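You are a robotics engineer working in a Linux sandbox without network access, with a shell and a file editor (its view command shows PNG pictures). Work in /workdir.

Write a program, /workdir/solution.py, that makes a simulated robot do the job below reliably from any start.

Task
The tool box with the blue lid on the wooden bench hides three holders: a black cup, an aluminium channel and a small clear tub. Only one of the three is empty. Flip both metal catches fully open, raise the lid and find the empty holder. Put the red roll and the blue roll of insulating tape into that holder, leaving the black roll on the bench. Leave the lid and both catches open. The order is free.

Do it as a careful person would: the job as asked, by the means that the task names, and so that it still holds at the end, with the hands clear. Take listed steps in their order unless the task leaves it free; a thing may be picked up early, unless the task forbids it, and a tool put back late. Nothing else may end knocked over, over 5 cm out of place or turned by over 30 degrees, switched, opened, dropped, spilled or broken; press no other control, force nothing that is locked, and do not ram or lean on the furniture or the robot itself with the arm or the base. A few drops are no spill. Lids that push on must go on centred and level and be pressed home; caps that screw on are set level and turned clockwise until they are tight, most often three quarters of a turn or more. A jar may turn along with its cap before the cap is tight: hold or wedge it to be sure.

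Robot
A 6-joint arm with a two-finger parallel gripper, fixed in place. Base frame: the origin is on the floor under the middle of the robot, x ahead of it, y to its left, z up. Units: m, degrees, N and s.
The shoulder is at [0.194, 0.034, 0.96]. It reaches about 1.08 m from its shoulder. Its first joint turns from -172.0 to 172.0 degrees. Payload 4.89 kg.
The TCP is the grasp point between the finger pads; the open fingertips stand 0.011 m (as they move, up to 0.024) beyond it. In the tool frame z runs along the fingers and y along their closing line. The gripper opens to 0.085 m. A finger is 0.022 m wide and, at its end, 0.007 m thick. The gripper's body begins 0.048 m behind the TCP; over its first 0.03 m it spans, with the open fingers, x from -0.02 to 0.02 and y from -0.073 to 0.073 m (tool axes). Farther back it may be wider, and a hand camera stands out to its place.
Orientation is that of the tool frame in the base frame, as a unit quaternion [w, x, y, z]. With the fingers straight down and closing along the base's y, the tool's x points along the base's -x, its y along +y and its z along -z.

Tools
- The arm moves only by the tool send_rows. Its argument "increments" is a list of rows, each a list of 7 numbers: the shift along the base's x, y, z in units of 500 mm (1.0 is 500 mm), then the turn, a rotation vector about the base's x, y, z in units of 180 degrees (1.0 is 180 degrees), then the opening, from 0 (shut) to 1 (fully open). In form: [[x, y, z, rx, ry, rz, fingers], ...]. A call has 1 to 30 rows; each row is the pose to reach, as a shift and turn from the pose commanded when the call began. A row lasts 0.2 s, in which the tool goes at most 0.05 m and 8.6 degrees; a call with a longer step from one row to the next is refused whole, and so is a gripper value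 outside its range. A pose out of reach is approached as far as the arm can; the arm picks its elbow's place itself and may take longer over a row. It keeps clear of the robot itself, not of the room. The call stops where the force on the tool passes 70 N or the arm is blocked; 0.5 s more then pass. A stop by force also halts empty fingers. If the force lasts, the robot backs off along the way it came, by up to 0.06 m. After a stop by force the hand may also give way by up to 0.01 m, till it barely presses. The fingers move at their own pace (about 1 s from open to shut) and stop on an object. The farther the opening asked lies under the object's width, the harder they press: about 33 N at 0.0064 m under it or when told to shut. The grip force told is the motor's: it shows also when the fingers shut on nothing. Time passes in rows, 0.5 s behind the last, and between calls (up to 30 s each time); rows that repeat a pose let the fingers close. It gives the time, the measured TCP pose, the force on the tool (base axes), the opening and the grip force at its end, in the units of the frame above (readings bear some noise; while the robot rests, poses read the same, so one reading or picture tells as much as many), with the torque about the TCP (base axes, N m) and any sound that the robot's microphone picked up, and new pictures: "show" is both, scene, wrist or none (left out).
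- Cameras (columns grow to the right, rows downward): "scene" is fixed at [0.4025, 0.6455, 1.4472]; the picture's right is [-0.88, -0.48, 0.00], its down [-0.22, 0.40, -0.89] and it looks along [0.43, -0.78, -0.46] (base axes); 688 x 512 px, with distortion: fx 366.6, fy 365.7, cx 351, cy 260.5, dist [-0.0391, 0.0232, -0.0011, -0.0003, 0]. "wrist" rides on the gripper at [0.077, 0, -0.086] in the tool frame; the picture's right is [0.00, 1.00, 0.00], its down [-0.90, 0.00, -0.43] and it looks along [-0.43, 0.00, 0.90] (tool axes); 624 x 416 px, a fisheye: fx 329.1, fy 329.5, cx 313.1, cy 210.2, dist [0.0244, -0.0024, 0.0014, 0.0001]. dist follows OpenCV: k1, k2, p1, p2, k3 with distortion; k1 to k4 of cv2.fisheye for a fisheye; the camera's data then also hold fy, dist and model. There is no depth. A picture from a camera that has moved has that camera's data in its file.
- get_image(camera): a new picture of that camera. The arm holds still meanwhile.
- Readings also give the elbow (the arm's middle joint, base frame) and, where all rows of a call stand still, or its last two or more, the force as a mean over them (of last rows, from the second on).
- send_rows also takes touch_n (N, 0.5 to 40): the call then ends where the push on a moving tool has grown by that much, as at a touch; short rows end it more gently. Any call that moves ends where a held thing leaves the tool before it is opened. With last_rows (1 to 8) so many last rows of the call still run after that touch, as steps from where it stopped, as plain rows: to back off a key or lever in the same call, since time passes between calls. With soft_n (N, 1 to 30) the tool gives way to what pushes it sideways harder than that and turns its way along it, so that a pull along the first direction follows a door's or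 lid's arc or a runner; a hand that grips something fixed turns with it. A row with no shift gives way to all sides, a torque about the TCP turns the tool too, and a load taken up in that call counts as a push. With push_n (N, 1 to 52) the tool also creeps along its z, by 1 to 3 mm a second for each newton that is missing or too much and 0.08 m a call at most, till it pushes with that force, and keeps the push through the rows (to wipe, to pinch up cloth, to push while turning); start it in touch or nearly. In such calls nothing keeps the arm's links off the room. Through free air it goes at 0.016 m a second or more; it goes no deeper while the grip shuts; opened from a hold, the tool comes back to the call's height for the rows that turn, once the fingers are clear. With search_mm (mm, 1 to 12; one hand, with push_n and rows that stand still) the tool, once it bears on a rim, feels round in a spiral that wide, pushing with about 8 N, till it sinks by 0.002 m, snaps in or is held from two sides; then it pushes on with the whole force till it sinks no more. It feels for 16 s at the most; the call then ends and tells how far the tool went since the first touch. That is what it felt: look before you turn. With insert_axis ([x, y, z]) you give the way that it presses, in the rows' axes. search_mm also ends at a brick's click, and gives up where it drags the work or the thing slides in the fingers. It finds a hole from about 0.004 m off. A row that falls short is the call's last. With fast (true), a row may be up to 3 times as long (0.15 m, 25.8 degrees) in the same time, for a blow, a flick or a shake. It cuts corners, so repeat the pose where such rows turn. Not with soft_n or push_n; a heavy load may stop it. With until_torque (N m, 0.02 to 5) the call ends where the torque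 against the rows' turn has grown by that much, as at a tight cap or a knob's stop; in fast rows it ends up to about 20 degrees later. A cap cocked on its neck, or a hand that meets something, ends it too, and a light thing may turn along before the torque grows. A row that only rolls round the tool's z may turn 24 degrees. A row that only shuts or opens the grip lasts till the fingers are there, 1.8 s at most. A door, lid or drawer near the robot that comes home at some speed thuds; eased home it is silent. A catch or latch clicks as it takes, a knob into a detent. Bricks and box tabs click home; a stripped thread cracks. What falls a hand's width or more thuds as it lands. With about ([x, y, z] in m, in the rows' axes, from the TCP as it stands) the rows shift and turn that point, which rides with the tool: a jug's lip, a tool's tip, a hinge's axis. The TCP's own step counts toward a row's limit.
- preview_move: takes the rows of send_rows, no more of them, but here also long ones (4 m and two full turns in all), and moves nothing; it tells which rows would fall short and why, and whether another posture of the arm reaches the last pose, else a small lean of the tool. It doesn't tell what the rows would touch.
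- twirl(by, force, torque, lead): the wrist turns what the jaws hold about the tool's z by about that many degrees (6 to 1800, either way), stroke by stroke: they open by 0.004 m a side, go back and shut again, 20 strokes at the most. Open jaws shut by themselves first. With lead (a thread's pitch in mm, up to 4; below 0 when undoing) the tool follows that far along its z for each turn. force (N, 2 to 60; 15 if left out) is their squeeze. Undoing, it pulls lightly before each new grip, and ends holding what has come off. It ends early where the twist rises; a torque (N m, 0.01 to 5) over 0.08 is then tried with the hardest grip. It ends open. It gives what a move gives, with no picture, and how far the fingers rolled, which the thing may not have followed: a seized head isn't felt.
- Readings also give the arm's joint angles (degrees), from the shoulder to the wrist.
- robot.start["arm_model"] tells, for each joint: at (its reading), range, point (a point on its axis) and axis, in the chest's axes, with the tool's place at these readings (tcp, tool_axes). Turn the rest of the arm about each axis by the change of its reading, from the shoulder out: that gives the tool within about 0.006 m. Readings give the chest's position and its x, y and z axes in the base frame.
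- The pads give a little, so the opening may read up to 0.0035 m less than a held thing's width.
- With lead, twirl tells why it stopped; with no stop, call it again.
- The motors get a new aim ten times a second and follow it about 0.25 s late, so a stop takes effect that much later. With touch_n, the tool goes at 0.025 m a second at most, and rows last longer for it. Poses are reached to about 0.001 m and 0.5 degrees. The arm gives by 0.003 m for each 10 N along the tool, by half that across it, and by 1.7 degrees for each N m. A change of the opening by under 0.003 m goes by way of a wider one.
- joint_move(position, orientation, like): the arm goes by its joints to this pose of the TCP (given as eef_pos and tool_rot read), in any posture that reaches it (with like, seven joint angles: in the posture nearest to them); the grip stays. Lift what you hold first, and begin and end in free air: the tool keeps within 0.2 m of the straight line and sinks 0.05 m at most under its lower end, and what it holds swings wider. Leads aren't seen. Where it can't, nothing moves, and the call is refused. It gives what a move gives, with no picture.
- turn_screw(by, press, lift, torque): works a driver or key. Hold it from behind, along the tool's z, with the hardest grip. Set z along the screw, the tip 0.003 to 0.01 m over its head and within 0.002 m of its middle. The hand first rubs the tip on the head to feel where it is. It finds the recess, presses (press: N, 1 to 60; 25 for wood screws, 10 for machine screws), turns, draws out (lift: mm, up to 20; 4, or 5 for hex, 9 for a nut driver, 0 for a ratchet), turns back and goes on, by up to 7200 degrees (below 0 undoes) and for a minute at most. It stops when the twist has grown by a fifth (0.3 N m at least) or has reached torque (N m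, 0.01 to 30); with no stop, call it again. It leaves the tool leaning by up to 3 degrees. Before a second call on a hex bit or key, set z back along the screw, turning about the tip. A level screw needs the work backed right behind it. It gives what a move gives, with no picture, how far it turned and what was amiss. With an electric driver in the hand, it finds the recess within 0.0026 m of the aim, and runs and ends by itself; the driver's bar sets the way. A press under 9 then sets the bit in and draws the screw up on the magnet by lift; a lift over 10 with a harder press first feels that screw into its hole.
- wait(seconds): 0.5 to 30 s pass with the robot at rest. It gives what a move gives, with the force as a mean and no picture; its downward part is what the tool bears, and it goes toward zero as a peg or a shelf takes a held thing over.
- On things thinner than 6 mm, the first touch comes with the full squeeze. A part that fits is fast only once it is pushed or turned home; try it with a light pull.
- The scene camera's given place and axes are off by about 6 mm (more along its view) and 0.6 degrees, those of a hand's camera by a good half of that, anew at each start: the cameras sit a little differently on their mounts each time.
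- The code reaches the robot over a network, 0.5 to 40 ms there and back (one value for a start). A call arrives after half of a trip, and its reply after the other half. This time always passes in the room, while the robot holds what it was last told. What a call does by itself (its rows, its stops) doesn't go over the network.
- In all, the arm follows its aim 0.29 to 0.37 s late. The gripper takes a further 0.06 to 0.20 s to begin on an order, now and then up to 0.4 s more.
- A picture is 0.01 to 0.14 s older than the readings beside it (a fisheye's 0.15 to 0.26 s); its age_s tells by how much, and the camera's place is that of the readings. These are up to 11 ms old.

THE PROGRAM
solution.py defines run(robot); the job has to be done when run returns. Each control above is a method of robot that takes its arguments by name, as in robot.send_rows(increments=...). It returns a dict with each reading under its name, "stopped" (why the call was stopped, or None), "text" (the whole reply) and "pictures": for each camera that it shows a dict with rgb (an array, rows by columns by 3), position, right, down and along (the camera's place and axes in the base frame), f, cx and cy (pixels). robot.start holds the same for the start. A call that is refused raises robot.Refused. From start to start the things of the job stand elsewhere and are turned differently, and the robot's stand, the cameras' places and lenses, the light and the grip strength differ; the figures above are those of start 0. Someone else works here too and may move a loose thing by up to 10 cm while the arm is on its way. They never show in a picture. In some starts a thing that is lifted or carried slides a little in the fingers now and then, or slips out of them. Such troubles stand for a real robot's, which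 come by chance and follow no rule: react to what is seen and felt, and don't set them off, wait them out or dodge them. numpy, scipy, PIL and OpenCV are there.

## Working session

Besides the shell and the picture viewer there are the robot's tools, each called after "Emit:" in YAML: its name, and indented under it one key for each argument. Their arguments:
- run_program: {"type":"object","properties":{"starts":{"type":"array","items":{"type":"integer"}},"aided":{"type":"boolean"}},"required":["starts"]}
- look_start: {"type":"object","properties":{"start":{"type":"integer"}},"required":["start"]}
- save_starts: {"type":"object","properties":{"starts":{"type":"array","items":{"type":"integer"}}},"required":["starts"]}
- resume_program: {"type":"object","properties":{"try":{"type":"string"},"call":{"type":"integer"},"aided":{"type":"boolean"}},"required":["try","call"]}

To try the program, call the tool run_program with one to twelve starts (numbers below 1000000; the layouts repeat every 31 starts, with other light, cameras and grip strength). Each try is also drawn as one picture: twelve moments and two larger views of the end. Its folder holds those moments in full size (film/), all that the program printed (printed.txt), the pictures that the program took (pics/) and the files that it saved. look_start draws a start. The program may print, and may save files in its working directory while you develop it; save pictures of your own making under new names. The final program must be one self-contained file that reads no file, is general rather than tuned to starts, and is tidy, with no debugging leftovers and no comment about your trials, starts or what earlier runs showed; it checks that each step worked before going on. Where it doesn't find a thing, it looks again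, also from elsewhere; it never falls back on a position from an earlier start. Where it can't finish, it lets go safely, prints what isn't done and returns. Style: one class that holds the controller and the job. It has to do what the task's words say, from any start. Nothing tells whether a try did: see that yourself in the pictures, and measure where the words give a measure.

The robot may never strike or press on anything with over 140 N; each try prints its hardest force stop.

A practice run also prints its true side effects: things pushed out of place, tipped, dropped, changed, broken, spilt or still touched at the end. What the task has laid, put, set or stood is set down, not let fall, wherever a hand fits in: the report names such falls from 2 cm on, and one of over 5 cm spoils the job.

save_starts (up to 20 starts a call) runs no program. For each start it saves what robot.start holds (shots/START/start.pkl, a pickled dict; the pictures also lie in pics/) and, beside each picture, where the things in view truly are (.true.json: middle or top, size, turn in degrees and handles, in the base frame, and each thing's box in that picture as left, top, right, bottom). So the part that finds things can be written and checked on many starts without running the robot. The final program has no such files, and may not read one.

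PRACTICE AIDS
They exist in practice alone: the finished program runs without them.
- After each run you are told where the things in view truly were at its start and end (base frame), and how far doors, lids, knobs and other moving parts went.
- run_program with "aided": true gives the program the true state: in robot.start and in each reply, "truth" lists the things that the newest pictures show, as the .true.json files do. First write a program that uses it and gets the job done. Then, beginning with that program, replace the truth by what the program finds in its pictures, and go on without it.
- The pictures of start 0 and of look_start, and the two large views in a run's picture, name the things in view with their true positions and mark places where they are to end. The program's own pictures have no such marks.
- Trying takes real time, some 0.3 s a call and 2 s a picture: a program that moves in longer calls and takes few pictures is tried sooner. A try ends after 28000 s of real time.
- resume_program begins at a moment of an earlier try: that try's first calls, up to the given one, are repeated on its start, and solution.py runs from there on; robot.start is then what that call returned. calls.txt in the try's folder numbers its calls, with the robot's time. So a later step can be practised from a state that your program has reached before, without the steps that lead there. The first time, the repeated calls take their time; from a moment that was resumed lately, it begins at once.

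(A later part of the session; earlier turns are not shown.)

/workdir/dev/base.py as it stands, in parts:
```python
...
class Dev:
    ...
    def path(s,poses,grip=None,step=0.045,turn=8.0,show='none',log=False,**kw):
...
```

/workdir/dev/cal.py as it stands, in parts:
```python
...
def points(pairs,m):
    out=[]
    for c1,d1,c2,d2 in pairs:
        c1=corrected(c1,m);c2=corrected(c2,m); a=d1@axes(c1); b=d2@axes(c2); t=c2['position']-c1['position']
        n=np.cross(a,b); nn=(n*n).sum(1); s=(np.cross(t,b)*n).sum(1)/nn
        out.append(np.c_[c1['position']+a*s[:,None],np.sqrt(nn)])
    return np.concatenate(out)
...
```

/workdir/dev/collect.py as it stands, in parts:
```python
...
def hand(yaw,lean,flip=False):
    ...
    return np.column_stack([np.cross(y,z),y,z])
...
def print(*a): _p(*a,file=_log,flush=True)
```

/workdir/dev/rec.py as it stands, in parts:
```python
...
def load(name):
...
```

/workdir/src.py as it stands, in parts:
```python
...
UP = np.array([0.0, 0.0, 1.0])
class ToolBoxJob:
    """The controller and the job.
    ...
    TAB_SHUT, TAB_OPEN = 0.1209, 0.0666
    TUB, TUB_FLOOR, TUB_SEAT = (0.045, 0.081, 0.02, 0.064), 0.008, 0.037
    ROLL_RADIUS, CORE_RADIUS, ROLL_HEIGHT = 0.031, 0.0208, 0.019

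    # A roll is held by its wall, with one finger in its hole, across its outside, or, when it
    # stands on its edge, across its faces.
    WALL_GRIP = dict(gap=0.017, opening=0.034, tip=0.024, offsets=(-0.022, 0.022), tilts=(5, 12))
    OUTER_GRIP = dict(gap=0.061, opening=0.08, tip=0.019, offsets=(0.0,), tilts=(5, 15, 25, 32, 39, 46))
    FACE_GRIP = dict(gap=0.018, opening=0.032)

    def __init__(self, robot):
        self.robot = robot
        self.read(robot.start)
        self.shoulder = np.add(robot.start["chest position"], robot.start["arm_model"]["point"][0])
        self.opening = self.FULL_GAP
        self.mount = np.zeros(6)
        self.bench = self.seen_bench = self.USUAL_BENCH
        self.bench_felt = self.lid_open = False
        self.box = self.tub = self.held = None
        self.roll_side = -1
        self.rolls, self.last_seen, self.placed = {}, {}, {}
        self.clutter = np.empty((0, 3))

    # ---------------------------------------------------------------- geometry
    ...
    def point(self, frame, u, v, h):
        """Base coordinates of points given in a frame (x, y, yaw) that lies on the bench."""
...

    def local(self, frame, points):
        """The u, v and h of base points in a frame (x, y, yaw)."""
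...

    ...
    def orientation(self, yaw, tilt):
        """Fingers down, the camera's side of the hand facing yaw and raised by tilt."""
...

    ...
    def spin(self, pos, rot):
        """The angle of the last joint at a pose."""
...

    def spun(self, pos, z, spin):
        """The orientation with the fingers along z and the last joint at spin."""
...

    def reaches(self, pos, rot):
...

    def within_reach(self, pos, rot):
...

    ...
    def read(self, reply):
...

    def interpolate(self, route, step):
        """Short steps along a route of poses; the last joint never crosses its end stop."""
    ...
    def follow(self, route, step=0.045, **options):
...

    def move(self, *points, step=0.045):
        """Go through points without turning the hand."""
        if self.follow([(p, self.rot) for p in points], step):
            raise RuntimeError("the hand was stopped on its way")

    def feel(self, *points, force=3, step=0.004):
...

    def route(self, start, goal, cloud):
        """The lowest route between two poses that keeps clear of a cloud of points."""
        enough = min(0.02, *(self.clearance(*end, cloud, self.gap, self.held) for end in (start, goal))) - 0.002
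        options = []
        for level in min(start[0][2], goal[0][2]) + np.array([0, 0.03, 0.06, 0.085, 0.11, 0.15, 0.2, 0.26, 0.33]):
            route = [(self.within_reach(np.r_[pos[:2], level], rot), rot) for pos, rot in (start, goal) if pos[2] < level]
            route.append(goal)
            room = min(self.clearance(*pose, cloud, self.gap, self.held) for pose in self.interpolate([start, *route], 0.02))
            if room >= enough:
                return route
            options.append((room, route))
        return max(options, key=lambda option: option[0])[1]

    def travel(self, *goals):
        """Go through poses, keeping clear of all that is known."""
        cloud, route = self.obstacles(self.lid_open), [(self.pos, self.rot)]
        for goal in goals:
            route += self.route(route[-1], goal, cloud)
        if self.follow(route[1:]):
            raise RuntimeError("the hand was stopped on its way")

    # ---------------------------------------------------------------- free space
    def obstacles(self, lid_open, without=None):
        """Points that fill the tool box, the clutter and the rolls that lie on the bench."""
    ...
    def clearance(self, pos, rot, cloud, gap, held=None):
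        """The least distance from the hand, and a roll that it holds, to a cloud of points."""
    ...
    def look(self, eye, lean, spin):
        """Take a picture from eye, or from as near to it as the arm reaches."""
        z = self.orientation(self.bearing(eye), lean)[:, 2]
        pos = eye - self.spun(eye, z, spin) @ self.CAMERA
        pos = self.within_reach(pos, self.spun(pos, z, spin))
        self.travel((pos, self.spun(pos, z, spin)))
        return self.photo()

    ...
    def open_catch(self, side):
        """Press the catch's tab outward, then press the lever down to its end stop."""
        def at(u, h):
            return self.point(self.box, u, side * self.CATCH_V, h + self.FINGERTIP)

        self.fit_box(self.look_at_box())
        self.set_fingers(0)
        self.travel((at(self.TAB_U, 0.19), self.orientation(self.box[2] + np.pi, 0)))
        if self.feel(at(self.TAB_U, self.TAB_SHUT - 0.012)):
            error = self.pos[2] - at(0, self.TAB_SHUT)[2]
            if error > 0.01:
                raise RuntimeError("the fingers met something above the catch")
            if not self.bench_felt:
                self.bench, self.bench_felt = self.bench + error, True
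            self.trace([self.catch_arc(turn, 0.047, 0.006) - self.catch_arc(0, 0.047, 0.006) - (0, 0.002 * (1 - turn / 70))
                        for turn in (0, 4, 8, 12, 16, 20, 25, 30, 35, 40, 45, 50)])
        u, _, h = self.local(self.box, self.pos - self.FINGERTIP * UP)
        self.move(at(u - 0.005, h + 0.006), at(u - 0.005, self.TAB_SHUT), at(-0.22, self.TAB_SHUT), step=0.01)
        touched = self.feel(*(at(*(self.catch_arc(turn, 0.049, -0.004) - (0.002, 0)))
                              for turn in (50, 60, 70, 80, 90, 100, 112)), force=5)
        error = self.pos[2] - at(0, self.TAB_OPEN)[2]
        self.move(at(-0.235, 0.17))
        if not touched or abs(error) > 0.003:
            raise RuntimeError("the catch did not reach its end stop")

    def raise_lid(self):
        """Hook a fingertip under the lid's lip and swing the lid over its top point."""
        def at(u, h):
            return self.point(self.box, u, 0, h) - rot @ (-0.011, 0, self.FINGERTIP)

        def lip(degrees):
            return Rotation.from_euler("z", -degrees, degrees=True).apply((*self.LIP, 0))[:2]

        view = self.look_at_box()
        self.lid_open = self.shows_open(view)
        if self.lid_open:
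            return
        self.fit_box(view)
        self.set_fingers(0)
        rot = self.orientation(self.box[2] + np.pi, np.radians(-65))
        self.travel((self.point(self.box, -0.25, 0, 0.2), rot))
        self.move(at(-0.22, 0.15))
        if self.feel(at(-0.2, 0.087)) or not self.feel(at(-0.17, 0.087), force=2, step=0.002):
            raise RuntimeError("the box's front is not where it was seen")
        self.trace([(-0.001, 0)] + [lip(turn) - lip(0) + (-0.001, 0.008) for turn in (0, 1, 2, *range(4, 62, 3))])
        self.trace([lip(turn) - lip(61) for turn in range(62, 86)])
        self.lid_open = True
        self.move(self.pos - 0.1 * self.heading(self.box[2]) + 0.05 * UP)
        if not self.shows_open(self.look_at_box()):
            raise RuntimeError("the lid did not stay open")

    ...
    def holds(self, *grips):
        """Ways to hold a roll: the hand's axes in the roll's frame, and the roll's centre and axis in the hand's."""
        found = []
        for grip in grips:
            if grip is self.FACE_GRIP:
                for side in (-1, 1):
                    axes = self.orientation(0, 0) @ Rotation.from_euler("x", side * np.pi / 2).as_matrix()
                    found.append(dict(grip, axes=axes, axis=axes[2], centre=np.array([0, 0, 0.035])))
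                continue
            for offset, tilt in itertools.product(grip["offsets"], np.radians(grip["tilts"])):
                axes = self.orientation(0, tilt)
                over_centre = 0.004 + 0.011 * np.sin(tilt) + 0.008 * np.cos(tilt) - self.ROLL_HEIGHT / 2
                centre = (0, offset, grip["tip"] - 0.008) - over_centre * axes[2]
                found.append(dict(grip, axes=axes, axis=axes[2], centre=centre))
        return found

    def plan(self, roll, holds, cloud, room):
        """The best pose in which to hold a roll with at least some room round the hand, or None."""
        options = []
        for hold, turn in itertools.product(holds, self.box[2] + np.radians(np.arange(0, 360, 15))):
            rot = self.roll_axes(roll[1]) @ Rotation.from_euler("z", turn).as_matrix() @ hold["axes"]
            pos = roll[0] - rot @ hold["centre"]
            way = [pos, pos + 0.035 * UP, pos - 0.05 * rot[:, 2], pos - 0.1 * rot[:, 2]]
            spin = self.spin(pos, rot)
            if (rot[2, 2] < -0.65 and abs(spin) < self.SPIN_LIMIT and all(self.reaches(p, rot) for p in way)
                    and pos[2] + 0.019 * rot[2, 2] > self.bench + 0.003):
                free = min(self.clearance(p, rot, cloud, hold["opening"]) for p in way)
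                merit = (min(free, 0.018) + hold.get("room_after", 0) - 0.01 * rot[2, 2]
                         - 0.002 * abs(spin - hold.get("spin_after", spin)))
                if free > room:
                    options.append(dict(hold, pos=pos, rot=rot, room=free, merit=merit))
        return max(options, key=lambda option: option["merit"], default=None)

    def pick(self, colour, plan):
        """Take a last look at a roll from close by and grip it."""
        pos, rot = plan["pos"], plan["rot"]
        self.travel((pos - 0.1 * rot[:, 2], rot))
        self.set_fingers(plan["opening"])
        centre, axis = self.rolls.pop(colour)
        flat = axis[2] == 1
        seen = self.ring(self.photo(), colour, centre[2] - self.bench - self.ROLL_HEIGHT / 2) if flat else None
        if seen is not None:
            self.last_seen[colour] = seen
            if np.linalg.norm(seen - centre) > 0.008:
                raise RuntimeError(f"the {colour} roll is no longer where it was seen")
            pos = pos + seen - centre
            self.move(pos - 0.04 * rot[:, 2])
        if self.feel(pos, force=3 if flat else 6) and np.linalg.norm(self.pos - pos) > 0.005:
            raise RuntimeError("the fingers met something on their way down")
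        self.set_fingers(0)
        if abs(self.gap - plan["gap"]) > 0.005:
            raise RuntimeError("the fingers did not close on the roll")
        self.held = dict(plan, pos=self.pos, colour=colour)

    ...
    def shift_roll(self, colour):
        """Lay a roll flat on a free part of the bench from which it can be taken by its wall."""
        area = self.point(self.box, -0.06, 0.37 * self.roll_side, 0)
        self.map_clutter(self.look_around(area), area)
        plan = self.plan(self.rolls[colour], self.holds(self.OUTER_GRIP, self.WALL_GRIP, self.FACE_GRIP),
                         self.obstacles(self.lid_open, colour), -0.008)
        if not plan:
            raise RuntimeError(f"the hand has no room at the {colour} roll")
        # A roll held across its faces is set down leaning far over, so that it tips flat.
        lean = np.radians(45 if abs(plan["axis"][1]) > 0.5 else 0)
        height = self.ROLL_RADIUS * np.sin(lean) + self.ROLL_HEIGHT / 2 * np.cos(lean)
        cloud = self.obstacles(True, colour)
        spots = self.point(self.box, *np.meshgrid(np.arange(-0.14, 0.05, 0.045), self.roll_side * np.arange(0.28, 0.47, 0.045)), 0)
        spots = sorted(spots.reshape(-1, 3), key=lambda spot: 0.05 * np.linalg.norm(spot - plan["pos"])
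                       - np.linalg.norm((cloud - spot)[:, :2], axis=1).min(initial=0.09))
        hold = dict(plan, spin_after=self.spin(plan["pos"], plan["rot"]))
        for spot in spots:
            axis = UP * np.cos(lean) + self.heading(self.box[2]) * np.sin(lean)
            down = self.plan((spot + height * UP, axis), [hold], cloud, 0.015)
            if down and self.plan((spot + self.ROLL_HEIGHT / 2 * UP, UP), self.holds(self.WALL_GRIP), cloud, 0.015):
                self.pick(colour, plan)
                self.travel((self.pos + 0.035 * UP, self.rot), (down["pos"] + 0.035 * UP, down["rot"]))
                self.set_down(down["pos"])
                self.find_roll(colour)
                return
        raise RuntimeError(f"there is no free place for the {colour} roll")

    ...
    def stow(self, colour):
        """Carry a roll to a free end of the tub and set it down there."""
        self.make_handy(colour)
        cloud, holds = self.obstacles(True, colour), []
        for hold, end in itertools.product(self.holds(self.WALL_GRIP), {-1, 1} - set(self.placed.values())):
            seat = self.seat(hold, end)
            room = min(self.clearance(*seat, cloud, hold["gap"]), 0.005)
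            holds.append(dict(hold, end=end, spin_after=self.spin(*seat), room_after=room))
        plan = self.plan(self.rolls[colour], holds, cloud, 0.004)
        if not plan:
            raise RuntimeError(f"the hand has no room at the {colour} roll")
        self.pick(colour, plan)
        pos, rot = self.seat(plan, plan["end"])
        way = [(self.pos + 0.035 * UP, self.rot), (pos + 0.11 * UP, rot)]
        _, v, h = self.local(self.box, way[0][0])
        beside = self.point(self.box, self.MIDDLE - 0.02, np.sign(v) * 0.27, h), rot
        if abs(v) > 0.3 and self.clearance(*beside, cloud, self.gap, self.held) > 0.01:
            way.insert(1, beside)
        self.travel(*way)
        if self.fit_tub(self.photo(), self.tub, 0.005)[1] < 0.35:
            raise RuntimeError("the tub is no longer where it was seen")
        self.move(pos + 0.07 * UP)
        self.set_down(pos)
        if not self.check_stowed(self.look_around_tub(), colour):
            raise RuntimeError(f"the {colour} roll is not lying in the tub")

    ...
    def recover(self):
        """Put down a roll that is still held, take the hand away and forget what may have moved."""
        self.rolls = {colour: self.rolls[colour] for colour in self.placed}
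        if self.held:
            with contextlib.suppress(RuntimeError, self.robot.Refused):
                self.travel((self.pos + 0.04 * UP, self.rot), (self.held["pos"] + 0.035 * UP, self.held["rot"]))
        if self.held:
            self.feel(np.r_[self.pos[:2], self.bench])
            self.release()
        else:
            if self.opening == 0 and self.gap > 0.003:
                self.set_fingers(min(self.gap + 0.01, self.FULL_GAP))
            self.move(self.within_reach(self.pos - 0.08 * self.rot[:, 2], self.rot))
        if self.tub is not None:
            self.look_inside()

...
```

```bash
cd /workdir && cat > dev/why.py <<'EOF'
import sys,pickle; sys.path.insert(0,'/workdir/dev'); from replay import *
m=mod('src.py')
for name,n in [('013_start84',113),('015_start86',112),('013_start71',118),('013_start82',126),('015_start83',96),('014_start68',94)]:
    s,g=next((s,g) for k,s,g in pickle.load(open('dev/st_%s.pkl'%name,'rb')) if k==n)
    j=m.ToolBoxJob.__new__(m.ToolBoxJob); j.__dict__.update(s)
    cloud=j.obstacles(True); route=[(j.pos,j.rot)]
    loc=lambda p: np.round(j.local(j.box,p),3)
    print(name,'start',loc(j.pos),'spin',np.degrees(j.spin(j.pos,j.rot)).round(),'box yaw',np.degrees(j.box[2]).round())
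    for goal in g:
        r=j.route(route[-1],goal,cloud)
        print('  goal',loc(goal[0]),'spin',np.degrees(j.spin(*goal)).round(),'ends',[round(j.clearance(*e,cloud,j.gap,j.held),3) for e in(route[-1],goal)],'max h',max(loc(p)[2] for p,_ in r))
        start=route[-1]
        for level in min(start[0][2], goal[0][2]) + np.array([0, 0.03, 0.06, 0.085, 0.11, 0.15, 0.2, 0.26, 0.33]):
            rt=[(j.within_reach(np.r_[pos[:2], level], rot), rot) for pos, rot in (start, goal) if pos[2] < level]+[goal]
            P=j.interpolate([start,*rt],0.02); c=[j.clearance(*p,cloud,j.gap,j.held) for p in P]; i=np.argmin(c)
            if goal is g[-1]: print('      level %.3f room %.3f at'%(level-j.bench,c[i]),loc(P[i][0]),np.degrees(j.spin(*P[i])).round())
        route+=r
EOF
python dev/why.py
```

```text
013_start84 start [ 0.068 -0.269  0.03 ] spin 159.0 box yaw -0.0
  goal [ 0.068 -0.269  0.065] spin 159.0 ends [np.float64(0.017), np.float64(0.021)] max h 0.065
  goal [-0.088  0.06   0.148] spin 20.0 ends [np.float64(0.021), np.float64(0.045)] max h 0.395
      level 0.065 room -0.023 at [ 0.024 -0.175  0.089] 119.0
      level 0.095 room -0.022 at [ 0.029 -0.186  0.108] 124.0
      level 0.125 room -0.019 at [ 0.013 -0.151  0.133] 109.0
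      level 0.150 room -0.019 at [-0.015 -0.092  0.15 ] 84.0
      level 0.175 room -0.019 at [ 0.013 -0.151  0.175] 109.0
      level 0.215 room -0.019 at [ 0.013 -0.151  0.215] 109.0
      level 0.265 room -0.011 at [ 0.04  -0.21   0.265] 134.0
      level 0.325 room 0.016 at [ 0.045 -0.222  0.325] 139.0
      level 0.395 room 0.027 at [ 0.068 -0.269  0.162] 159.0
015_start86 start [ 0.072 -0.265  0.029] spin 152.0 box yaw 45.0
  goal [ 0.072 -0.265  0.064] spin 152.0 ends [np.float64(0.023), np.float64(0.023)] max h 0.064
  goal [-0.093  0.09   0.148] spin 171.0 ends [np.float64(0.023), np.float64(0.04)] max h 0.324
      level 0.064 room -0.020 at [ 0.033 -0.18   0.084] 157.0
      level 0.094 room -0.016 at [ 0.031 -0.191  0.105] 156.0
      level 0.124 room -0.016 at [ 0.039 -0.209  0.127] 155.0
      level 0.149 room -0.015 at [-0.001 -0.13   0.149] 159.0
      level 0.174 room -0.016 at [ 0.007 -0.164  0.174] 157.0
      level 0.214 room -0.008 at [ 0.005 -0.192  0.214] 155.0
      level 0.264 room 0.009 at [-0.006 -0.206  0.264] 154.0
      level 0.324 room 0.010 at [ 0.031 -0.251  0.175] 152.0
      level 0.394 room 0.009 at [ 0.027 -0.25   0.168] 152.0
013_start71 start [ 0.048 -0.358  0.027] spin -162.0 box yaw 0.0
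  goal [ 0.048 -0.358  0.062] spin -162.0 ends [np.float64(0.02), np.float64(0.027)] max h 0.062
  goal [-0.092  0.061  0.147] spin -157.0 ends [np.float64(0.027), np.float64(0.036)] max h 0.262
      level 0.062 room -0.015 at [-0.025 -0.139  0.106] -160.0
      level 0.092 room -0.015 at [-0.019 -0.158  0.118] -160.0
      level 0.122 room -0.015 at [-0.019 -0.158  0.134] -160.0
      level 0.147 room -0.015 at [-0.019 -0.158  0.147] -160.0
      level 0.172 room -0.015 at [-0.019 -0.158  0.172] -160.0
      level 0.212 room 0.001 at [ 0.006 -0.23   0.212] -160.0
      level 0.262 room 0.019 at [-0.001 -0.212  0.262] -160.0
      level 0.322 room 0.034 at [ 0.048 -0.358  0.082] -162.0
      level 0.392 room 0.035 at [ 0.048 -0.358  0.082] -162.0
013_start82 start [ 0.042 -0.391  0.032] spin 163.0 box yaw 45.0
  goal [ 0.042 -0.391  0.067] spin 163.0 ends [np.float64(0.013), np.float64(0.022)] max h 0.067
  goal [-0.095  0.06   0.147] spin 171.0 ends [np.float64(0.022), np.float64(0.045)] max h 0.217
      level 0.067 room -0.014 at [-0.032 -0.147  0.11 ] 167.0
      level 0.097 room -0.012 at [-0.027 -0.166  0.122] 167.0
      level 0.127 room -0.009 at [-0.031 -0.164  0.137] 167.0
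      level 0.152 room -0.001 at [-0.033 -0.171  0.152] 167.0
      level 0.177 room 0.006 at [-0.038 -0.169  0.177] 167.0
      level 0.217 room 0.032 at [ 0.037 -0.389  0.085] 163.0
      level 0.267 room 0.031 at [ 0.036 -0.389  0.085] 163.0
      level 0.327 room 0.031 at [ 0.035 -0.388  0.085] 163.0
      level 0.397 room 0.029 at [ 0.035 -0.388  0.084] 163.0
015_start83 start [ 0.003 -0.375  0.031] spin -165.0 box yaw 45.0
  goal [ 0.003 -0.375  0.066] spin -165.0 ends [np.float64(0.013), np.float64(0.021)] max h 0.066
  goal [-0.087  0.06   0.148] spin -3.0 ends [np.float64(0.021), np.float64(0.045)] max h 0.216
      level 0.066 room -0.010 at [-0.037 -0.184  0.102] -94.0
      level 0.096 room -0.012 at [-0.042 -0.182  0.118] -94.0
      level 0.126 room 0.001 at [-0.047 -0.18   0.135] -94.0
      level 0.151 room 0.005 at [-0.047 -0.18   0.151] -94.0
      level 0.176 room 0.013 at [-0.052 -0.178  0.176] -94.0
      level 0.216 room 0.031 at [-0.003 -0.372  0.084] -165.0
      level 0.266 room 0.030 at [-0.003 -0.372  0.084] -165.0
      level 0.326 room 0.029 at [-0.004 -0.372  0.083] -165.0
      level 0.396 room 0.029 at [-0.005 -0.372  0.083] -165.0
014_start68 start [-0.015 -0.387  0.032] spin 158.0 box yaw 45.0
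  goal [-0.015 -0.387  0.067] spin 158.0 ends [np.float64(0.012), np.float64(0.024)] max h 0.067
  goal [-0.111 -0.27   0.067] spin 143.0 ends [np.float64(0.024), np.float64(0.027)] max h 0.097
  goal [-0.093  0.09   0.148] spin 171.0 ends [np.float64(0.027), np.float64(0.04)] max h 0.177
      level 0.067 room -0.013 at [-0.108 -0.213  0.08 ] 147.0
      level 0.097 room -0.012 at [-0.107 -0.194  0.108] 149.0
      level 0.127 room -0.004 at [-0.108 -0.213  0.13 ] 147.0
      level 0.152 room 0.016 at [-0.107 -0.194  0.152] 149.0
      level 0.177 room 0.032 at [-0.111 -0.27   0.085] 143.0
      level 0.217 room 0.033 at [-0.111 -0.27   0.086] 143.0
      level 0.267 room 0.033 at [-0.111 -0.27   0.087] 143.0
      level 0.327 room 0.033 at [-0.111 -0.27   0.085] 143.0
      level 0.397 room 0.033 at [-0.111 -0.27   0.086] 143.0
```

```bash
cd /workdir && names=($(ls runs | grep -E '^01[2-5]_')); echo ${#names[@]}; (python dev/replay.py dev/src_v1_works.py ${names[@]:0:16} > /tmp/a.txt 2>&1 &  python dev/replay.py dev/src_v1_works.py ${names[@]:16} > /tmp/b.txt 2>&1; wait); grep -hv '^Both' /tmp/a.txt /tmp/b.txt
```

```text
31
012_start3 [94, 110]
Trying to put the blue roll into the tub: the fingers met something on their way down.
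013_start62 [67, 126, 164]
Trying to put the blue roll into the tub: the fingers did not close on the roll.
013_start64 [95, 139]
Trying to put the red roll into the tub: the fingers did not close on the roll.
013_start71 [118, 137]
013_start72 [77, 126, 143]
013_start73 [67, 128, 146]
013_start75 [67, 126, 142]
013_start82 [67, 126, 143]
013_start84 [95, 113]
014_start63 [95, 113]
014_start66 [95, 114]
014_start67 [94, 111]
014_start68 [94, 110]
014_start69 [95, 113]
014_start70 [94, 110]
014_start74 [94, 110]
Trying to put the red roll into the tub: the fingers met something on their way down.
014_start76 [113, 129]
014_start77 [94, 111]
014_start78 [94, 111]
Trying to put the red roll into the tub: the fingers did not close on the roll.
Trying to put the blue roll into the tub: the roll slipped out of the fingers.
014_start79 [114, 130, 151]
015_start80 [94, 111]
015_start81 [95, 112]
015_start83 [96, 115]
Trying to open the left catch: the catch did not reach its end stop.
015_start85 [90, 139, 155]
015_start86 [95, 112]
015_start87 [94, 110]
015_start88 [95, 114]
Trying to put the red roll into the tub: the fingers did not close on the roll.
015_start89 [114, 131]
Trying to put the blue roll into the tub: the fingers did not close on the roll.
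Trying to put the blue roll into the tub: the roll slipped out of the fingers.
015_start90 [94, 131, 154]
015_start91 [95, 113]
Trying to put the red roll into the tub: the fingers did not close on the roll.
015_start92 [67, 146, 163]
```

```bash
cd /workdir && grep -n -A75 'DROP at' runs/017_start16/log.txt | cut -c1-220 | grep -v 'image$' | tail -60; cat runs/017_start16/printed.txt
```

```text
177-! stow RuntimeError('the roll slipped out of the fingers')
178-> recover []
179-    124 t246 4 rows  [-0.0807, 0.059, 0.2272] F [1.4, 0.0, -0.8] gap 0.0 q 29.0 -3.8 
180-    125 t249 3 rows  [-0.0807, 0.059, 0.2272] F [-0.4, 0.7, 0.8] gap 0.0852 q 29.0 -3.8 
181-    126 t252 16 rows  [-0.1199, 0.0252, 0.2906] F [-0.2, -0.4, 1.1] gap 0.0852 q 57.0 89.0 
182-    127 t256 15 rows  [-0.1491, -0.0077, 0.3429] F [0.7, -0.7, 0.1] gap 0.0852 q 70.0 164.9 
184-  = shows_open True 
185-  = fit_outline [[0.591, 0.5657, 0.7867], 0.7259] 
186-  = fit_outline [[0.5375, 0.6201, 0.7956], 0.8307] 
187-  = fit_outline [[0.5348, 0.617, 0.6702], 0.5108] 
188-  = fit_outline [[0.5384, 0.6202, 0.8883], 0.5231] 
189-> stow ['blue']
190-> make_handy ['blue']
191-> find_roll ['blue']
192-    129 t259 5 rows  [-0.1248, 0.0991, 0.3163] F [-0.4, 0.2, 0.3] gap 0.0852 q 57.9 165.4 
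194-    131 t261 5 rows  [-0.2083, 0.1348, 0.3096] F [0.5, -0.9, -0.3] gap 0.0852 q 86.5 165.3 
196-    133 t263 5 rows  [-0.245, 0.0568, 0.3048] F [0.9, -0.9, 0.3] gap 0.0852 q 104.1 164.8 
198-    135 t264 5 rows  [-0.2012, -0.0314, 0.3062] F [-0.1, -0.8, -0.1] gap 0.0852 q 91.7 164.8 
200-    137 t266 6 rows  [-0.1242, 0.0022, 0.3185] F [0.4, 0.2, 0.2] gap 0.0852 q 61.4 165.2 
202-  = flat_roll None 
203-  = flat_roll None 
204-  = fit_roll [0.8421, [0.5956, 0.5374, 0.8905], [-0.0944, -0.9951, 0.0308]] 
205-  = fit_roll [0.4396, [0.6292, 0.4513, 0.8536], [0.9882, 0.1311, 0.079]] 
206-  = tumbled_roll [[0.5956, 0.5374, 0.8905], [-0.0944, -0.9951, 0.0308]] 
207-  = map_clutter None 2419
208-  = plan None 
209-> shift_roll ['blue']
210-    139 t272 9 rows  [-0.0922, -0.3095, 0.3127] F [-0.1, -0.2, -0.1] gap 0.0852 q 44.4 165.1 
212-    141 t273 6 rows  [-0.1698, -0.2843, 0.3068] F [0.8, -0.3, -0.4] gap 0.0852 q 80.8 165.2 
214-    143 t275 5 rows  [-0.2263, -0.3678, 0.3051] F [0.2, 0.9, -0.3] gap 0.0852 q 86.8 164.8 
216-    145 t277 6 rows  [-0.1831, -0.4417, 0.3137] F [0.0, -0.1, 0.0] gap 0.0852 q 56.1 164.9 
218-    147 t279 5 rows  [-0.1099, -0.4012, 0.3179] F [0.1, 0.1, 0.1] gap 0.0852 q 21.2 165.4 
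220-  = map_clutter None 2436
221-  = plan {'gap': 0.018, 'axis': [0.0, -1.0, -0.0], 'pos': [0.6014, 0.538, 0.925], 'room': -0.0013} 
222-  = plan {'gap': 0.018, 'axis': [0.0, -1.0, -0.0], 'pos': [0.7315, 0.3229, 0.9021], 'room': 0.0295, 'spin_after': 0.6712} 
223-  = plan {'gap': 0.017, 'axis': [0.0872, 0.0, -0.9962], 'pos': [0.7694, 0.3169, 0.8785], 'room': 0.0566} 
224-> pick ['blue', {'gap': 0.018, 'axis': [0.0, -1.0, -0.0], 'pos': [0.6014, 0.538, 0.925], 'room': -0.0013}]
225-    149 t286 14 rows  [-0.0993, -0.2053, 0.2413] F [-0.1, 0.3, 0.4] gap 0.0852 q 39.3 96.5 
226-    150 t289 14 rows  [-0.0911, -0.0382, 0.1733] F [0.2, 0.7, -0.6] gap 0.0852 q 39.9 38.1 
227-    151 t291 3 rows  [-0.0912, -0.0383, 0.1733] F [0.1, -0.5, -0.5] gap 0.0324 q 39.9 38.1 
228-    152 t294 13 rows T6 [-0.0968, -0.0335, 0.1219] F [0.2, -1.0, 0.2] gap 0.0324 q 49.3 38.3 
229-    153 t297 12 rows T6 [-0.1025, -0.0278, 0.0876] F [-0.2, 0.1, 0.4] gap 0.0329 q 55.0 38.6 ["stopped in row 12: the force on the tool changed by as much as was asked; the commanded pose now lies on the row's line, 
230-! pick RuntimeError('the fingers met something on their way down')
231-! shift_roll RuntimeError('the fingers met something on their way down')
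232-! make_handy RuntimeError('the fingers met something on their way down')
233-! stow RuntimeError('the fingers met something on their way down')
234-> recover []
235-    154 t298 4 rows  [-0.091, -0.037, 0.1665] F [1.0, 0.7, 1.5] gap 0.0324 q 41.6 38.2 
236-    155 t300 3 rows  [-0.091, -0.037, 0.1664] F [0.3, -0.3, 0.5] gap 0.0854 q 41.6 38.2 
237-    156 t304 13 rows  [-0.1241, -0.0186, 0.2604] F [0.1, -1.0, 0.6] gap 0.0854 q 61.0 106.9 
238-    157 t307 13 rows  [-0.1502, -0.008, 0.3413] F [-0.1, -1.0, 0.3] gap 0.0854 q 71.1 165.1 
240-  = shows_open True 
241-  = fit_outline [[0.591, 0.5657, 0.7856], 0.7074] 
242-  = fit_outline [[0.5375, 0.6199, 0.7959], 0.8282] 
243-  = fit_outline [[0.5348, 0.6168, 0.6691], 0.5104] 
244-  = fit_outline [[0.5395, 0.6209, 0.9022], 0.4756] 
245-> stow ['blue']
246-> make_handy ['blue']
247-> find_roll ['blue']
248-    159 t310 4 rows  [-0.1465, 0.019, 0.3172] F [0.4, 0.0, -0.4] gap 0.0854 q 65.7 164.8 
Trying to put the blue roll into the tub: the roll slipped out of the fingers.
Trying to put the blue roll into the tub: the fingers met something on their way down.
Trying to put the blue roll into the tub: the fingers met something on their way down.
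Trying to put the blue roll into the tub: the fingers met something on their way down.
Trying to put the blue roll into the tub: the fingers met something on their way down.
Trying to put the blue roll into the tub: the fingers met something on their way down.
Not done: put the blue roll into the tub; check the result.
```

```bash
cd /workdir && sed -n 229p runs/017_start16/log.txt; python - <<'EOF'
import sys; sys.path.insert(0,'dev'); from rec import *
st,rec=load('017_start16')
print(rec[153][2]['text'][:900])
for t in rec[138][2]['truth']:
    print({k:v for k,v in t.items() if k not in ('box',)})
EOF
python dev/rec.py 017_start16:128,130,132,134,136,138; ls runs/017_start16 runs/017_start16/film
```

```text
    153 t297 12 rows T6 [-0.1025, -0.0278, 0.0876] F [-0.2, 0.1, 0.4] gap 0.0329 q 55.0 38.6 ["stopped in row 12: the force on the tool changed by as much as was asked; the commanded pose now lies on the row's line, as far along as the tool got"]
clock: 297.0
eef_pos: [0.6027, 0.5381, 0.9372]
tool_rot: [-0.086, 0.05, 0.995, -0.014]
contact_force: [-0.2, 0.1, 0.4]
torque: [0.01, -0.01, -0.01]
finger_gap: 0.0329
finger_force: 0.7
joint angles: [33.2, 45.2, 0.0, 55.0, 91.2, 85.4, 38.6]
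elbow: [0.3093, 0.172, 1.2599]
joints allow a turn about the tool's z of: [130.0, -210.0]
chest position: [-0.0, -0.0, 0.96]
chest axes: [[1.0, 0.0, 0.0], [0.0, 1.0, 0.0], [0.0, 0.0, 1.0]]
stopped in row 12: the force on the tool changed by as much as was asked; the commanded pose now lies on the row's line, as far along as the tool got
{'name': 'left tool box catch', 'centre': [0.439, 0.554, 0.913], 'handles': [[0.427, 0.542, 0.903]], 'moves': 'turns', 'axis': [0.71, -0.71, 0.0], 'pivot': [0.458, 0.573, 0.923], 'now': 100.0, 'shut_open': [0.0, 100.0]}
{'name': 'right tool box catch', 'centre': [0.581, 0.411, 0.913], 'handles': [[0.569, 0.399, 0.903]], 'moves': 'turns', 'axis': [0.71, -0.71, 0.0], 'pivot': [0.6, 0.43, 0.923], 'now': 100.0, 'shut_open': [0.0, 100.0]}
{'name': 'tool box lid', 'centre': [0.703, 0.675, 1.024], 'handles': [[0.696, 0.668, 1.12]], 'moves': 'turns', 'axis': [-0.71, 0.71, 0.0], 'pivot': [0.658, 0.63, 0.944], 'now': 105.0, 'shut_open': [0.0, 105.0]}
{'name': 'insulating tape', 'centre': [0.597, 0.538, 0.885], 'size': [0.062, 0.062, 0.019], 'yaw': 173.0, 'tilt': 91, 'foot_top_z': [0.842, 0.928]}
{'name': 'spare parts box', 'centre': [0.54, 0.619, 0.884], 'size': [0.162, 0.09, 0.061], 'yaw': -45.0, 'tilt': 0, 'foot_top_z': [0.854, 0.915]}
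{'name': 'insulating tape', 'centre': [0.511, 0.646, 0.867], 'size': [0.062, 0.062, 0.019], 'yaw': 148.0, 'tilt': 0, 'foot_top_z': [0.858, 0.877]}
{'name': 'tool box', 'centre': [0.594, 0.566, 0.896], 'size': [0.36, 0.178, 0.093], 'yaw': -45.0, 'tilt': 0, 'foot_top_z': [0.85, 0.943]}
{'name': 'fifty millimetre setting block', 'centre': [0.682, 0.527, 0.883], 'size': [0.035, 0.03, 0.05], 'yaw': -45.0, 'tilt': 0, 'foot_top_z': [0.858, 0.908]}
{'name': 'sorting cup', 'centre': [0.682, 0.527, 0.886], 'size': [0.07, 0.068, 0.064], 'yaw': -45.0, 'tilt': 0, 'foot_top_z': [0.854, 0.918]}
{'name': 'blue plastic cap', 'centre': [0.629, 0.467, 0.861], 'size': [0.03, 0.024, 0.01], 'yaw': -45.0, 'tilt': 0, 'foot_top_z': [0.856, 0.865]}
{'name': 'aluminium channel', 'centre': [0.628, 0.466, 0.86], 'size': [0.128, 0.034, 0.012], 'yaw': -45.0, 'tilt': 0, 'foot_top_z': [0.854, 0.865]}
{'name': 'insulating tape', 'centre': [0.841, 0.418, 0.859], 'size': [0.062, 0.062, 0.019], 'yaw': -45.0, 'tilt': 0, 'foot_top_z': [0.85, 0.869]}
{'name': 'bench scale tare button', 'centre': [0.338, 0.77, 0.869], 'handles': [[0.338, 0.77, 0.871]], 'moves': 'slides', 'axis': [0.0, 0.0, -1.0], 'now': -0.0, 'shut_open': [0.0, 0.002]}
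runs/017_start16:
calls.txt
film
film.png
log.txt
pics
printed.txt
rec.pkl
solution.py

runs/017_start16/film:
00_0s.png
01_20s.png
02_47s.png
03_74s.png
04_103s.png
05_134s.png
06_185s.png
07_230s.png
08_289s.png
09_365s.png
10_457s.png
11_560s.png
```

View /workdir/v/m.png

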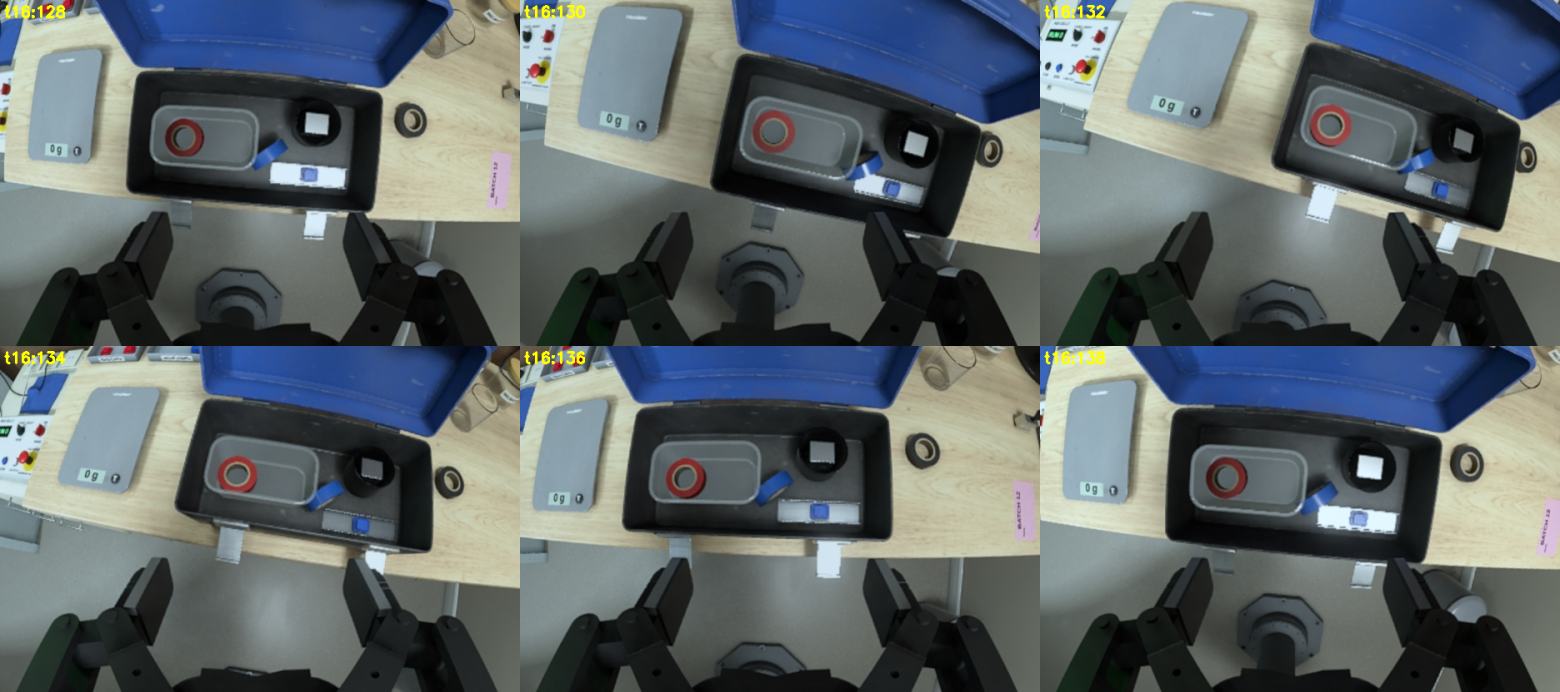

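```bash
cd /workdir && cp src.py dev/src_v2.py && python - <<'EOF'
s=open('src.py').read()
def rep(a,b,n=1):
    global s
    assert s.count(a)==n,(s.count(a),a); s=s.replace(a,b)
rep('''    FACE_GRIP = dict(gap=0.018, opening=0.032)
''','''    FACE_GRIP = dict(gap=0.018, opening=0.032, offsets=(-0.018, 0.0, 0.018))
''')
rep('''        self.clutter = np.empty((0, 3))
''','''        self.clutter, self.blocked_grips = np.empty((0, 3)), []
''')
rep('''    def route(self, start, goal, cloud):
        """The lowest route between two poses that keeps clear of a cloud of points."""
        enough = min(0.02, *(self.clearance(*end, cloud, self.gap, self.held) for end in (start, goal))) - 0.002
        options = []
        for level in min(start[0][2], goal[0][2]) + np.array([0, 0.03, 0.06, 0.085, 0.11, 0.15, 0.2, 0.26, 0.33]):
            route = [(self.within_reach(np.r_[pos[:2], level], rot), rot) for pos, rot in (start, goal) if pos[2] < level]
            route.append(goal)
            room = min(self.clearance(*pose, cloud, self.gap, self.held) for pose in self.interpolate([start, *route], 0.02))
            if room >= enough:
                return route
            options.append((room, route))
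        return max(options, key=lambda option: option[0])[1]

    def travel(self, *goals):
        """Go through poses, keeping clear of all that is known."""
        cloud, route = self.obstacles(self.lid_open), [(self.pos, self.rot)]
        for goal in goals:
            route += self.route(route[-1], goal, cloud)
        if self.follow(route[1:]):
            raise RuntimeError("the hand was stopped on its way")
''','''    def drive(self, route, step=0.045):
        if self.follow(route, step):
            raise RuntimeError("the hand was stopped on its way")

    def room(self, poses, cloud):
        return min(self.clearance(*pose, cloud, self.gap, self.held) for pose in poses)

    def route(self, start, goal, cloud):
        """The lowest route between two poses that keeps clear of a cloud of points."""
        enough, options = min(0.02, self.room([start, goal], cloud)) - 0.002, []
        for level in min(start[0][2], goal[0][2]) + np.array([0, 0.03, 0.06, 0.085, 0.11, 0.15, 0.2, 0.26, 0.33]):
            route = [(self.within_reach(np.r_[pos[:2], level], rot), rot)
                     for pos, rot in (start, goal) if pos[2] < level] + [goal]
            room = self.room(self.interpolate([start, *route], 0.02), cloud)
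            if room >= enough:
                return route
            options.append((room, route))
        return max(options, key=lambda option: option[0])[1]

    def travel(self, pos, rot):
        """Go to a pose, keeping clear of all that is known."""
        self.drive(self.route((self.pos, self.rot), (pos, rot), self.obstacles(self.lid_open)))

    def carry(self, pos, rot):
        """Lift the held roll and take it to a pose as low as can be: round the lid rather than over it."""
        cloud, start, goal = self.obstacles(self.lid_open), (self.pos + 0.035 * UP, self.rot), (pos, rot)
        routes = [[start, *self.route(start, goal, cloud)]]
        for u, v, end in itertools.product((-0.11, -0.16), (0.26, 0.31), (start, goal)):
            beside = self.point(self.box, u, v * self.roll_side, min(start[0][2], pos[2]) - self.bench)
            beside = beside, self.spun(beside, end[1][:, 2], self.spin(*end))
            if self.reaches(*beside) and self.room([beside], cloud) > 0.015:
                routes.append([start, *self.route(start, beside, cloud), *self.route(beside, goal, cloud)])

        def cost(route):
            poses = self.interpolate(route, 0.02)
            return sum((p[2] - self.bench) ** 3 for p, _ in poses) - 10 * min(self.room(poses, cloud), 0.012)

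        self.drive(min(routes, key=cost))
''')
rep('''        """Go through points without turning the hand."""
        if self.follow([(p, self.rot) for p in points], step):
            raise RuntimeError("the hand was stopped on its way")
''','''        """Go through points without turning the hand."""
        self.drive([(p, self.rot) for p in points], step)
''')
rep('self.travel((pos, self.spun(pos, z, spin)))','self.travel(pos, self.spun(pos, z, spin))')
rep('self.travel((at(self.TAB_U, 0.19), self.orientation(self.box[2] + np.pi, 0)))','self.travel(at(self.TAB_U, 0.19), self.orientation(self.box[2] + np.pi, 0))')
rep('self.travel((self.point(self.box, -0.25, 0, 0.2), rot))','self.travel(self.point(self.box, -0.25, 0, 0.2), rot)')
rep('self.travel((pos - 0.1 * rot[:, 2], rot))','self.travel(pos - 0.1 * rot[:, 2], rot)')
rep('self.travel((self.pos + 0.035 * UP, self.rot), (down["pos"] + 0.035 * UP, down["rot"]))','self.carry(down["pos"] + 0.035 * UP, down["rot"])')
rep('self.travel((self.pos + 0.04 * UP, self.rot), (self.held["pos"] + 0.035 * UP, self.held["rot"]))','self.carry(self.held["pos"] + 0.035 * UP, self.held["rot"])')
rep('''        way = [(self.pos + 0.035 * UP, self.rot), (pos + 0.11 * UP, rot)]
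        _, v, h = self.local(self.box, way[0][0])
        beside = self.point(self.box, self.MIDDLE - 0.02, np.sign(v) * 0.27, h), rot
        if abs(v) > 0.3 and self.clearance(*beside, cloud, self.gap, self.held) > 0.01:
            way.insert(1, beside)
        self.travel(*way)
''','''        self.carry(pos + 0.11 * UP, rot)
''')
rep('''                for side in (-1, 1):
                    axes = self.orientation(0, 0) @ Rotation.from_euler("x", side * np.pi / 2).as_matrix()
                    found.append(dict(grip, axes=axes, axis=axes[2], centre=np.array([0, 0, 0.035])))
''','''                for offset, side in itertools.product(grip["offsets"], (-1, 1)):
                    axes = self.orientation(0, 0) @ Rotation.from_euler("x", side * np.pi / 2).as_matrix()
                    centre = np.array([offset, 0, 0.035 - abs(offset) / 3])
                    found.append(dict(grip, axes=axes, axis=axes[2], centre=centre))
''')
rep('''                merit = (min(free, 0.018) + hold.get("room_after", 0) - 0.01 * rot[2, 2]
                         - 0.002 * abs(spin - hold.get("spin_after", spin)))
''','''                blocked = sum(np.linalg.norm(pos - grip) < 0.008 for grip in self.blocked_grips)
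                merit = (min(free, 0.018) + hold.get("room_after", 0) - 0.01 * (rot[2, 2] + blocked)
                         - 0.002 * abs(spin - hold.get("spin_after", spin)))
''')
rep('''            raise RuntimeError("the fingers met something on their way down")
''','''            self.blocked_grips.append(pos)
            raise RuntimeError("the fingers met something on their way down")
''')
open('src.py','w').write(s)
EOF
cat > dev/carry2.py <<'EOF'
import sys,pickle,time; sys.path.insert(0,'/workdir/dev'); from replay import *
m=mod('src.py'); old=mod('dev/src_v2.py')
for f in sorted(glob.glob('dev/st_01*.pkl')):
  line=f[7:-4]
  for k,s,g in pickle.load(open(f,'rb')):
    o=old.ToolBoxJob.__new__(old.ToolBoxJob); o.__dict__.update(s); R=[]; o.follow=lambda r,*a: R.append(r); o.travel(*g)
    j=m.ToolBoxJob.__new__(m.ToolBoxJob); j.__dict__.update(s); j.drive=lambda r:R.append(r); t=time.time(); j.carry(*g[-1]); t=time.time()-t
    cloud=j.obstacles(j.lid_open); line+=' |'
    for r in R:
        P=j.interpolate([(j.pos,j.rot),*r],0.045); Q=j.interpolate(r,0.01)
        line+=' h%.2f n%d r%.3f'%(max(p[2] for p,_ in P)-j.bench,len(P),j.room(Q,cloud))
    line+=' %.1fs'%t
  print(line)
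EOF
python dev/carry2.py
```

```text
012_start3 | h0.18 n21 r0.026 h0.15 n19 r0.015 5.6s | h0.17 n22 r0.025 h0.17 n18 r0.016 4.0s
013_start62 | h0.06 n4 r0.029 h0.06 n4 r0.029 0.6s | h0.18 n25 r0.027 h0.15 n18 r0.017 4.0s | h0.15 n19 r0.022 h0.15 n16 r0.016 2.9s
013_start64 | h0.15 n25 r0.020 h0.15 n19 r0.017 4.6s | h0.15 n104 r0.019 h0.18 n19 r0.017 4.2s
013_start71 | h0.26 n19 r0.017 h0.15 n17 r0.017 1.4s | h0.15 n13 r0.016 h0.15 n13 r0.016 2.3s
013_start72 | h0.12 n10 r0.004 h0.12 n10 r0.009 3.2s | h0.17 n16 r0.035 h0.17 n16 r0.035 0.6s | h0.15 n18 r0.022 h0.15 n14 r0.018 3.6s
013_start73 | h0.06 n3 r0.057 h0.06 n3 r0.057 0.4s | h0.17 n39 r0.019 h0.15 n40 r0.015 5.8s | h0.15 n24 r0.020 h0.15 n24 r0.017 4.2s
013_start75 | h0.06 n4 r0.036 h0.06 n4 r0.036 0.3s | h0.18 n19 r0.027 h0.15 n17 r0.014 1.5s | h0.15 n20 r0.019 h0.15 n15 r0.016 2.9s
013_start82 | h0.06 n3 r0.026 h0.06 n3 r0.026 0.5s | h0.22 n17 r0.026 h0.15 n19 r0.015 1.3s | h0.15 n13 r0.021 h0.15 n13 r0.018 3.6s
013_start84 | h0.15 n26 r0.020 h0.15 n21 r0.020 5.3s | h0.40 n43 r0.026 h0.15 n37 r0.015 8.1s
014_start63 | h0.15 n19 r0.011 h0.15 n15 r0.017 1.8s | h0.15 n13 r0.021 h0.15 n13 r0.019 3.5s
014_start66 | h0.15 n24 r0.017 h0.15 n19 r0.020 1.3s | h0.15 n12 r0.021 h0.15 n13 r0.019 3.3s
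014_start67 | h0.15 n20 r0.011 h0.17 n20 r0.015 1.1s | h0.15 n18 r0.021 h0.15 n15 r0.017 3.7s
014_start68 | h0.18 n22 r0.027 h0.15 n19 r0.017 3.8s | h0.15 n19 r0.022 h0.15 n15 r0.016 2.7s
014_start69 | h0.15 n18 r0.011 h0.15 n14 r0.019 1.8s | h0.15 n13 r0.020 h0.15 n13 r0.018 3.7s
014_start70 | h0.15 n19 r0.011 h0.15 n15 r0.012 0.4s | h0.17 n21 r0.025 h0.17 n21 r0.018 4.1s
014_start74 | h0.15 n19 r0.023 h0.15 n16 r0.016 2.8s | h0.15 n22 r0.021 h0.15 n18 r0.016 3.2s
014_start76 | h0.15 n21 r0.021 h0.15 n16 r0.014 3.5s | h0.15 n19 r0.020 h0.15 n16 r0.015 2.8s
014_start77 | h0.15 n18 r0.016 h0.15 n17 r0.014 1.1s | h0.15 n19 r0.023 h0.15 n15 r0.018 3.7s
014_start78 | h0.15 n17 r0.016 h0.15 n15 r0.021 1.2s | h0.15 n18 r0.020 h0.15 n14 r0.018 3.6s
014_start79 | h0.15 n21 r0.021 h0.15 n16 r0.015 3.1s | h0.18 n20 r0.020 h0.18 n18 r0.016 4.0s | h0.15 n17 r0.022 h0.15 n18 r0.016 5.3s
015_start80 | h0.17 n19 r0.026 h0.17 n18 r0.015 2.0s | h0.15 n19 r0.021 h0.15 n16 r0.017 3.6s
015_start81 | h0.15 n18 r0.020 h0.15 n14 r0.018 3.4s | h0.15 n21 r0.021 h0.15 n17 r0.015 2.9s
015_start83 | h0.22 n38 r0.024 h0.15 n42 r0.016 2.7s | h0.15 n18 r0.021 h0.15 n14 r0.018 3.6s
015_start85 | h0.06 n3 r0.057 h0.06 n3 r0.057 0.5s | h0.15 n19 r0.021 h0.15 n17 r0.016 2.7s | h0.17 n23 r0.026 h0.17 n19 r0.017 3.9s
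015_start86 | h0.15 n18 r0.020 h0.15 n14 r0.018 3.3s | h0.32 n20 r0.010 h0.17 n19 r0.015 5.4s
015_start87 | h0.17 n22 r0.027 h0.17 n18 r0.016 1.6s | h0.15 n20 r0.023 h0.15 n15 r0.017 2.9s
015_start88 | h0.15 n26 r0.020 h0.15 n21 r0.020 5.1s | h0.15 n18 r0.020 h0.15 n14 r0.017 3.5s
015_start89 | h0.15 n19 r0.012 h0.15 n17 r0.017 2.5s | h0.15 n13 r0.021 h0.15 n13 r0.019 3.8s
015_start90 | h0.15 n16 r0.020 h0.15 n16 r0.020 0.5s | h0.15 n18 r0.024 h0.15 n14 r0.018 4.5s | h0.15 n12 r0.021 h0.15 n13 r0.018 6.7s
015_start91 | h0.15 n19 r0.019 h0.15 n16 r0.016 2.9s | h0.15 n13 r0.020 h0.15 n13 r0.019 3.6s
015_start92 | h0.06 n3 r0.033 h0.06 n3 r0.033 0.6s | h0.17 n23 r0.021 h0.15 n19 r0.015 4.2s | h0.15 n19 r0.019 h0.15 n17 r0.016 3.0s
```

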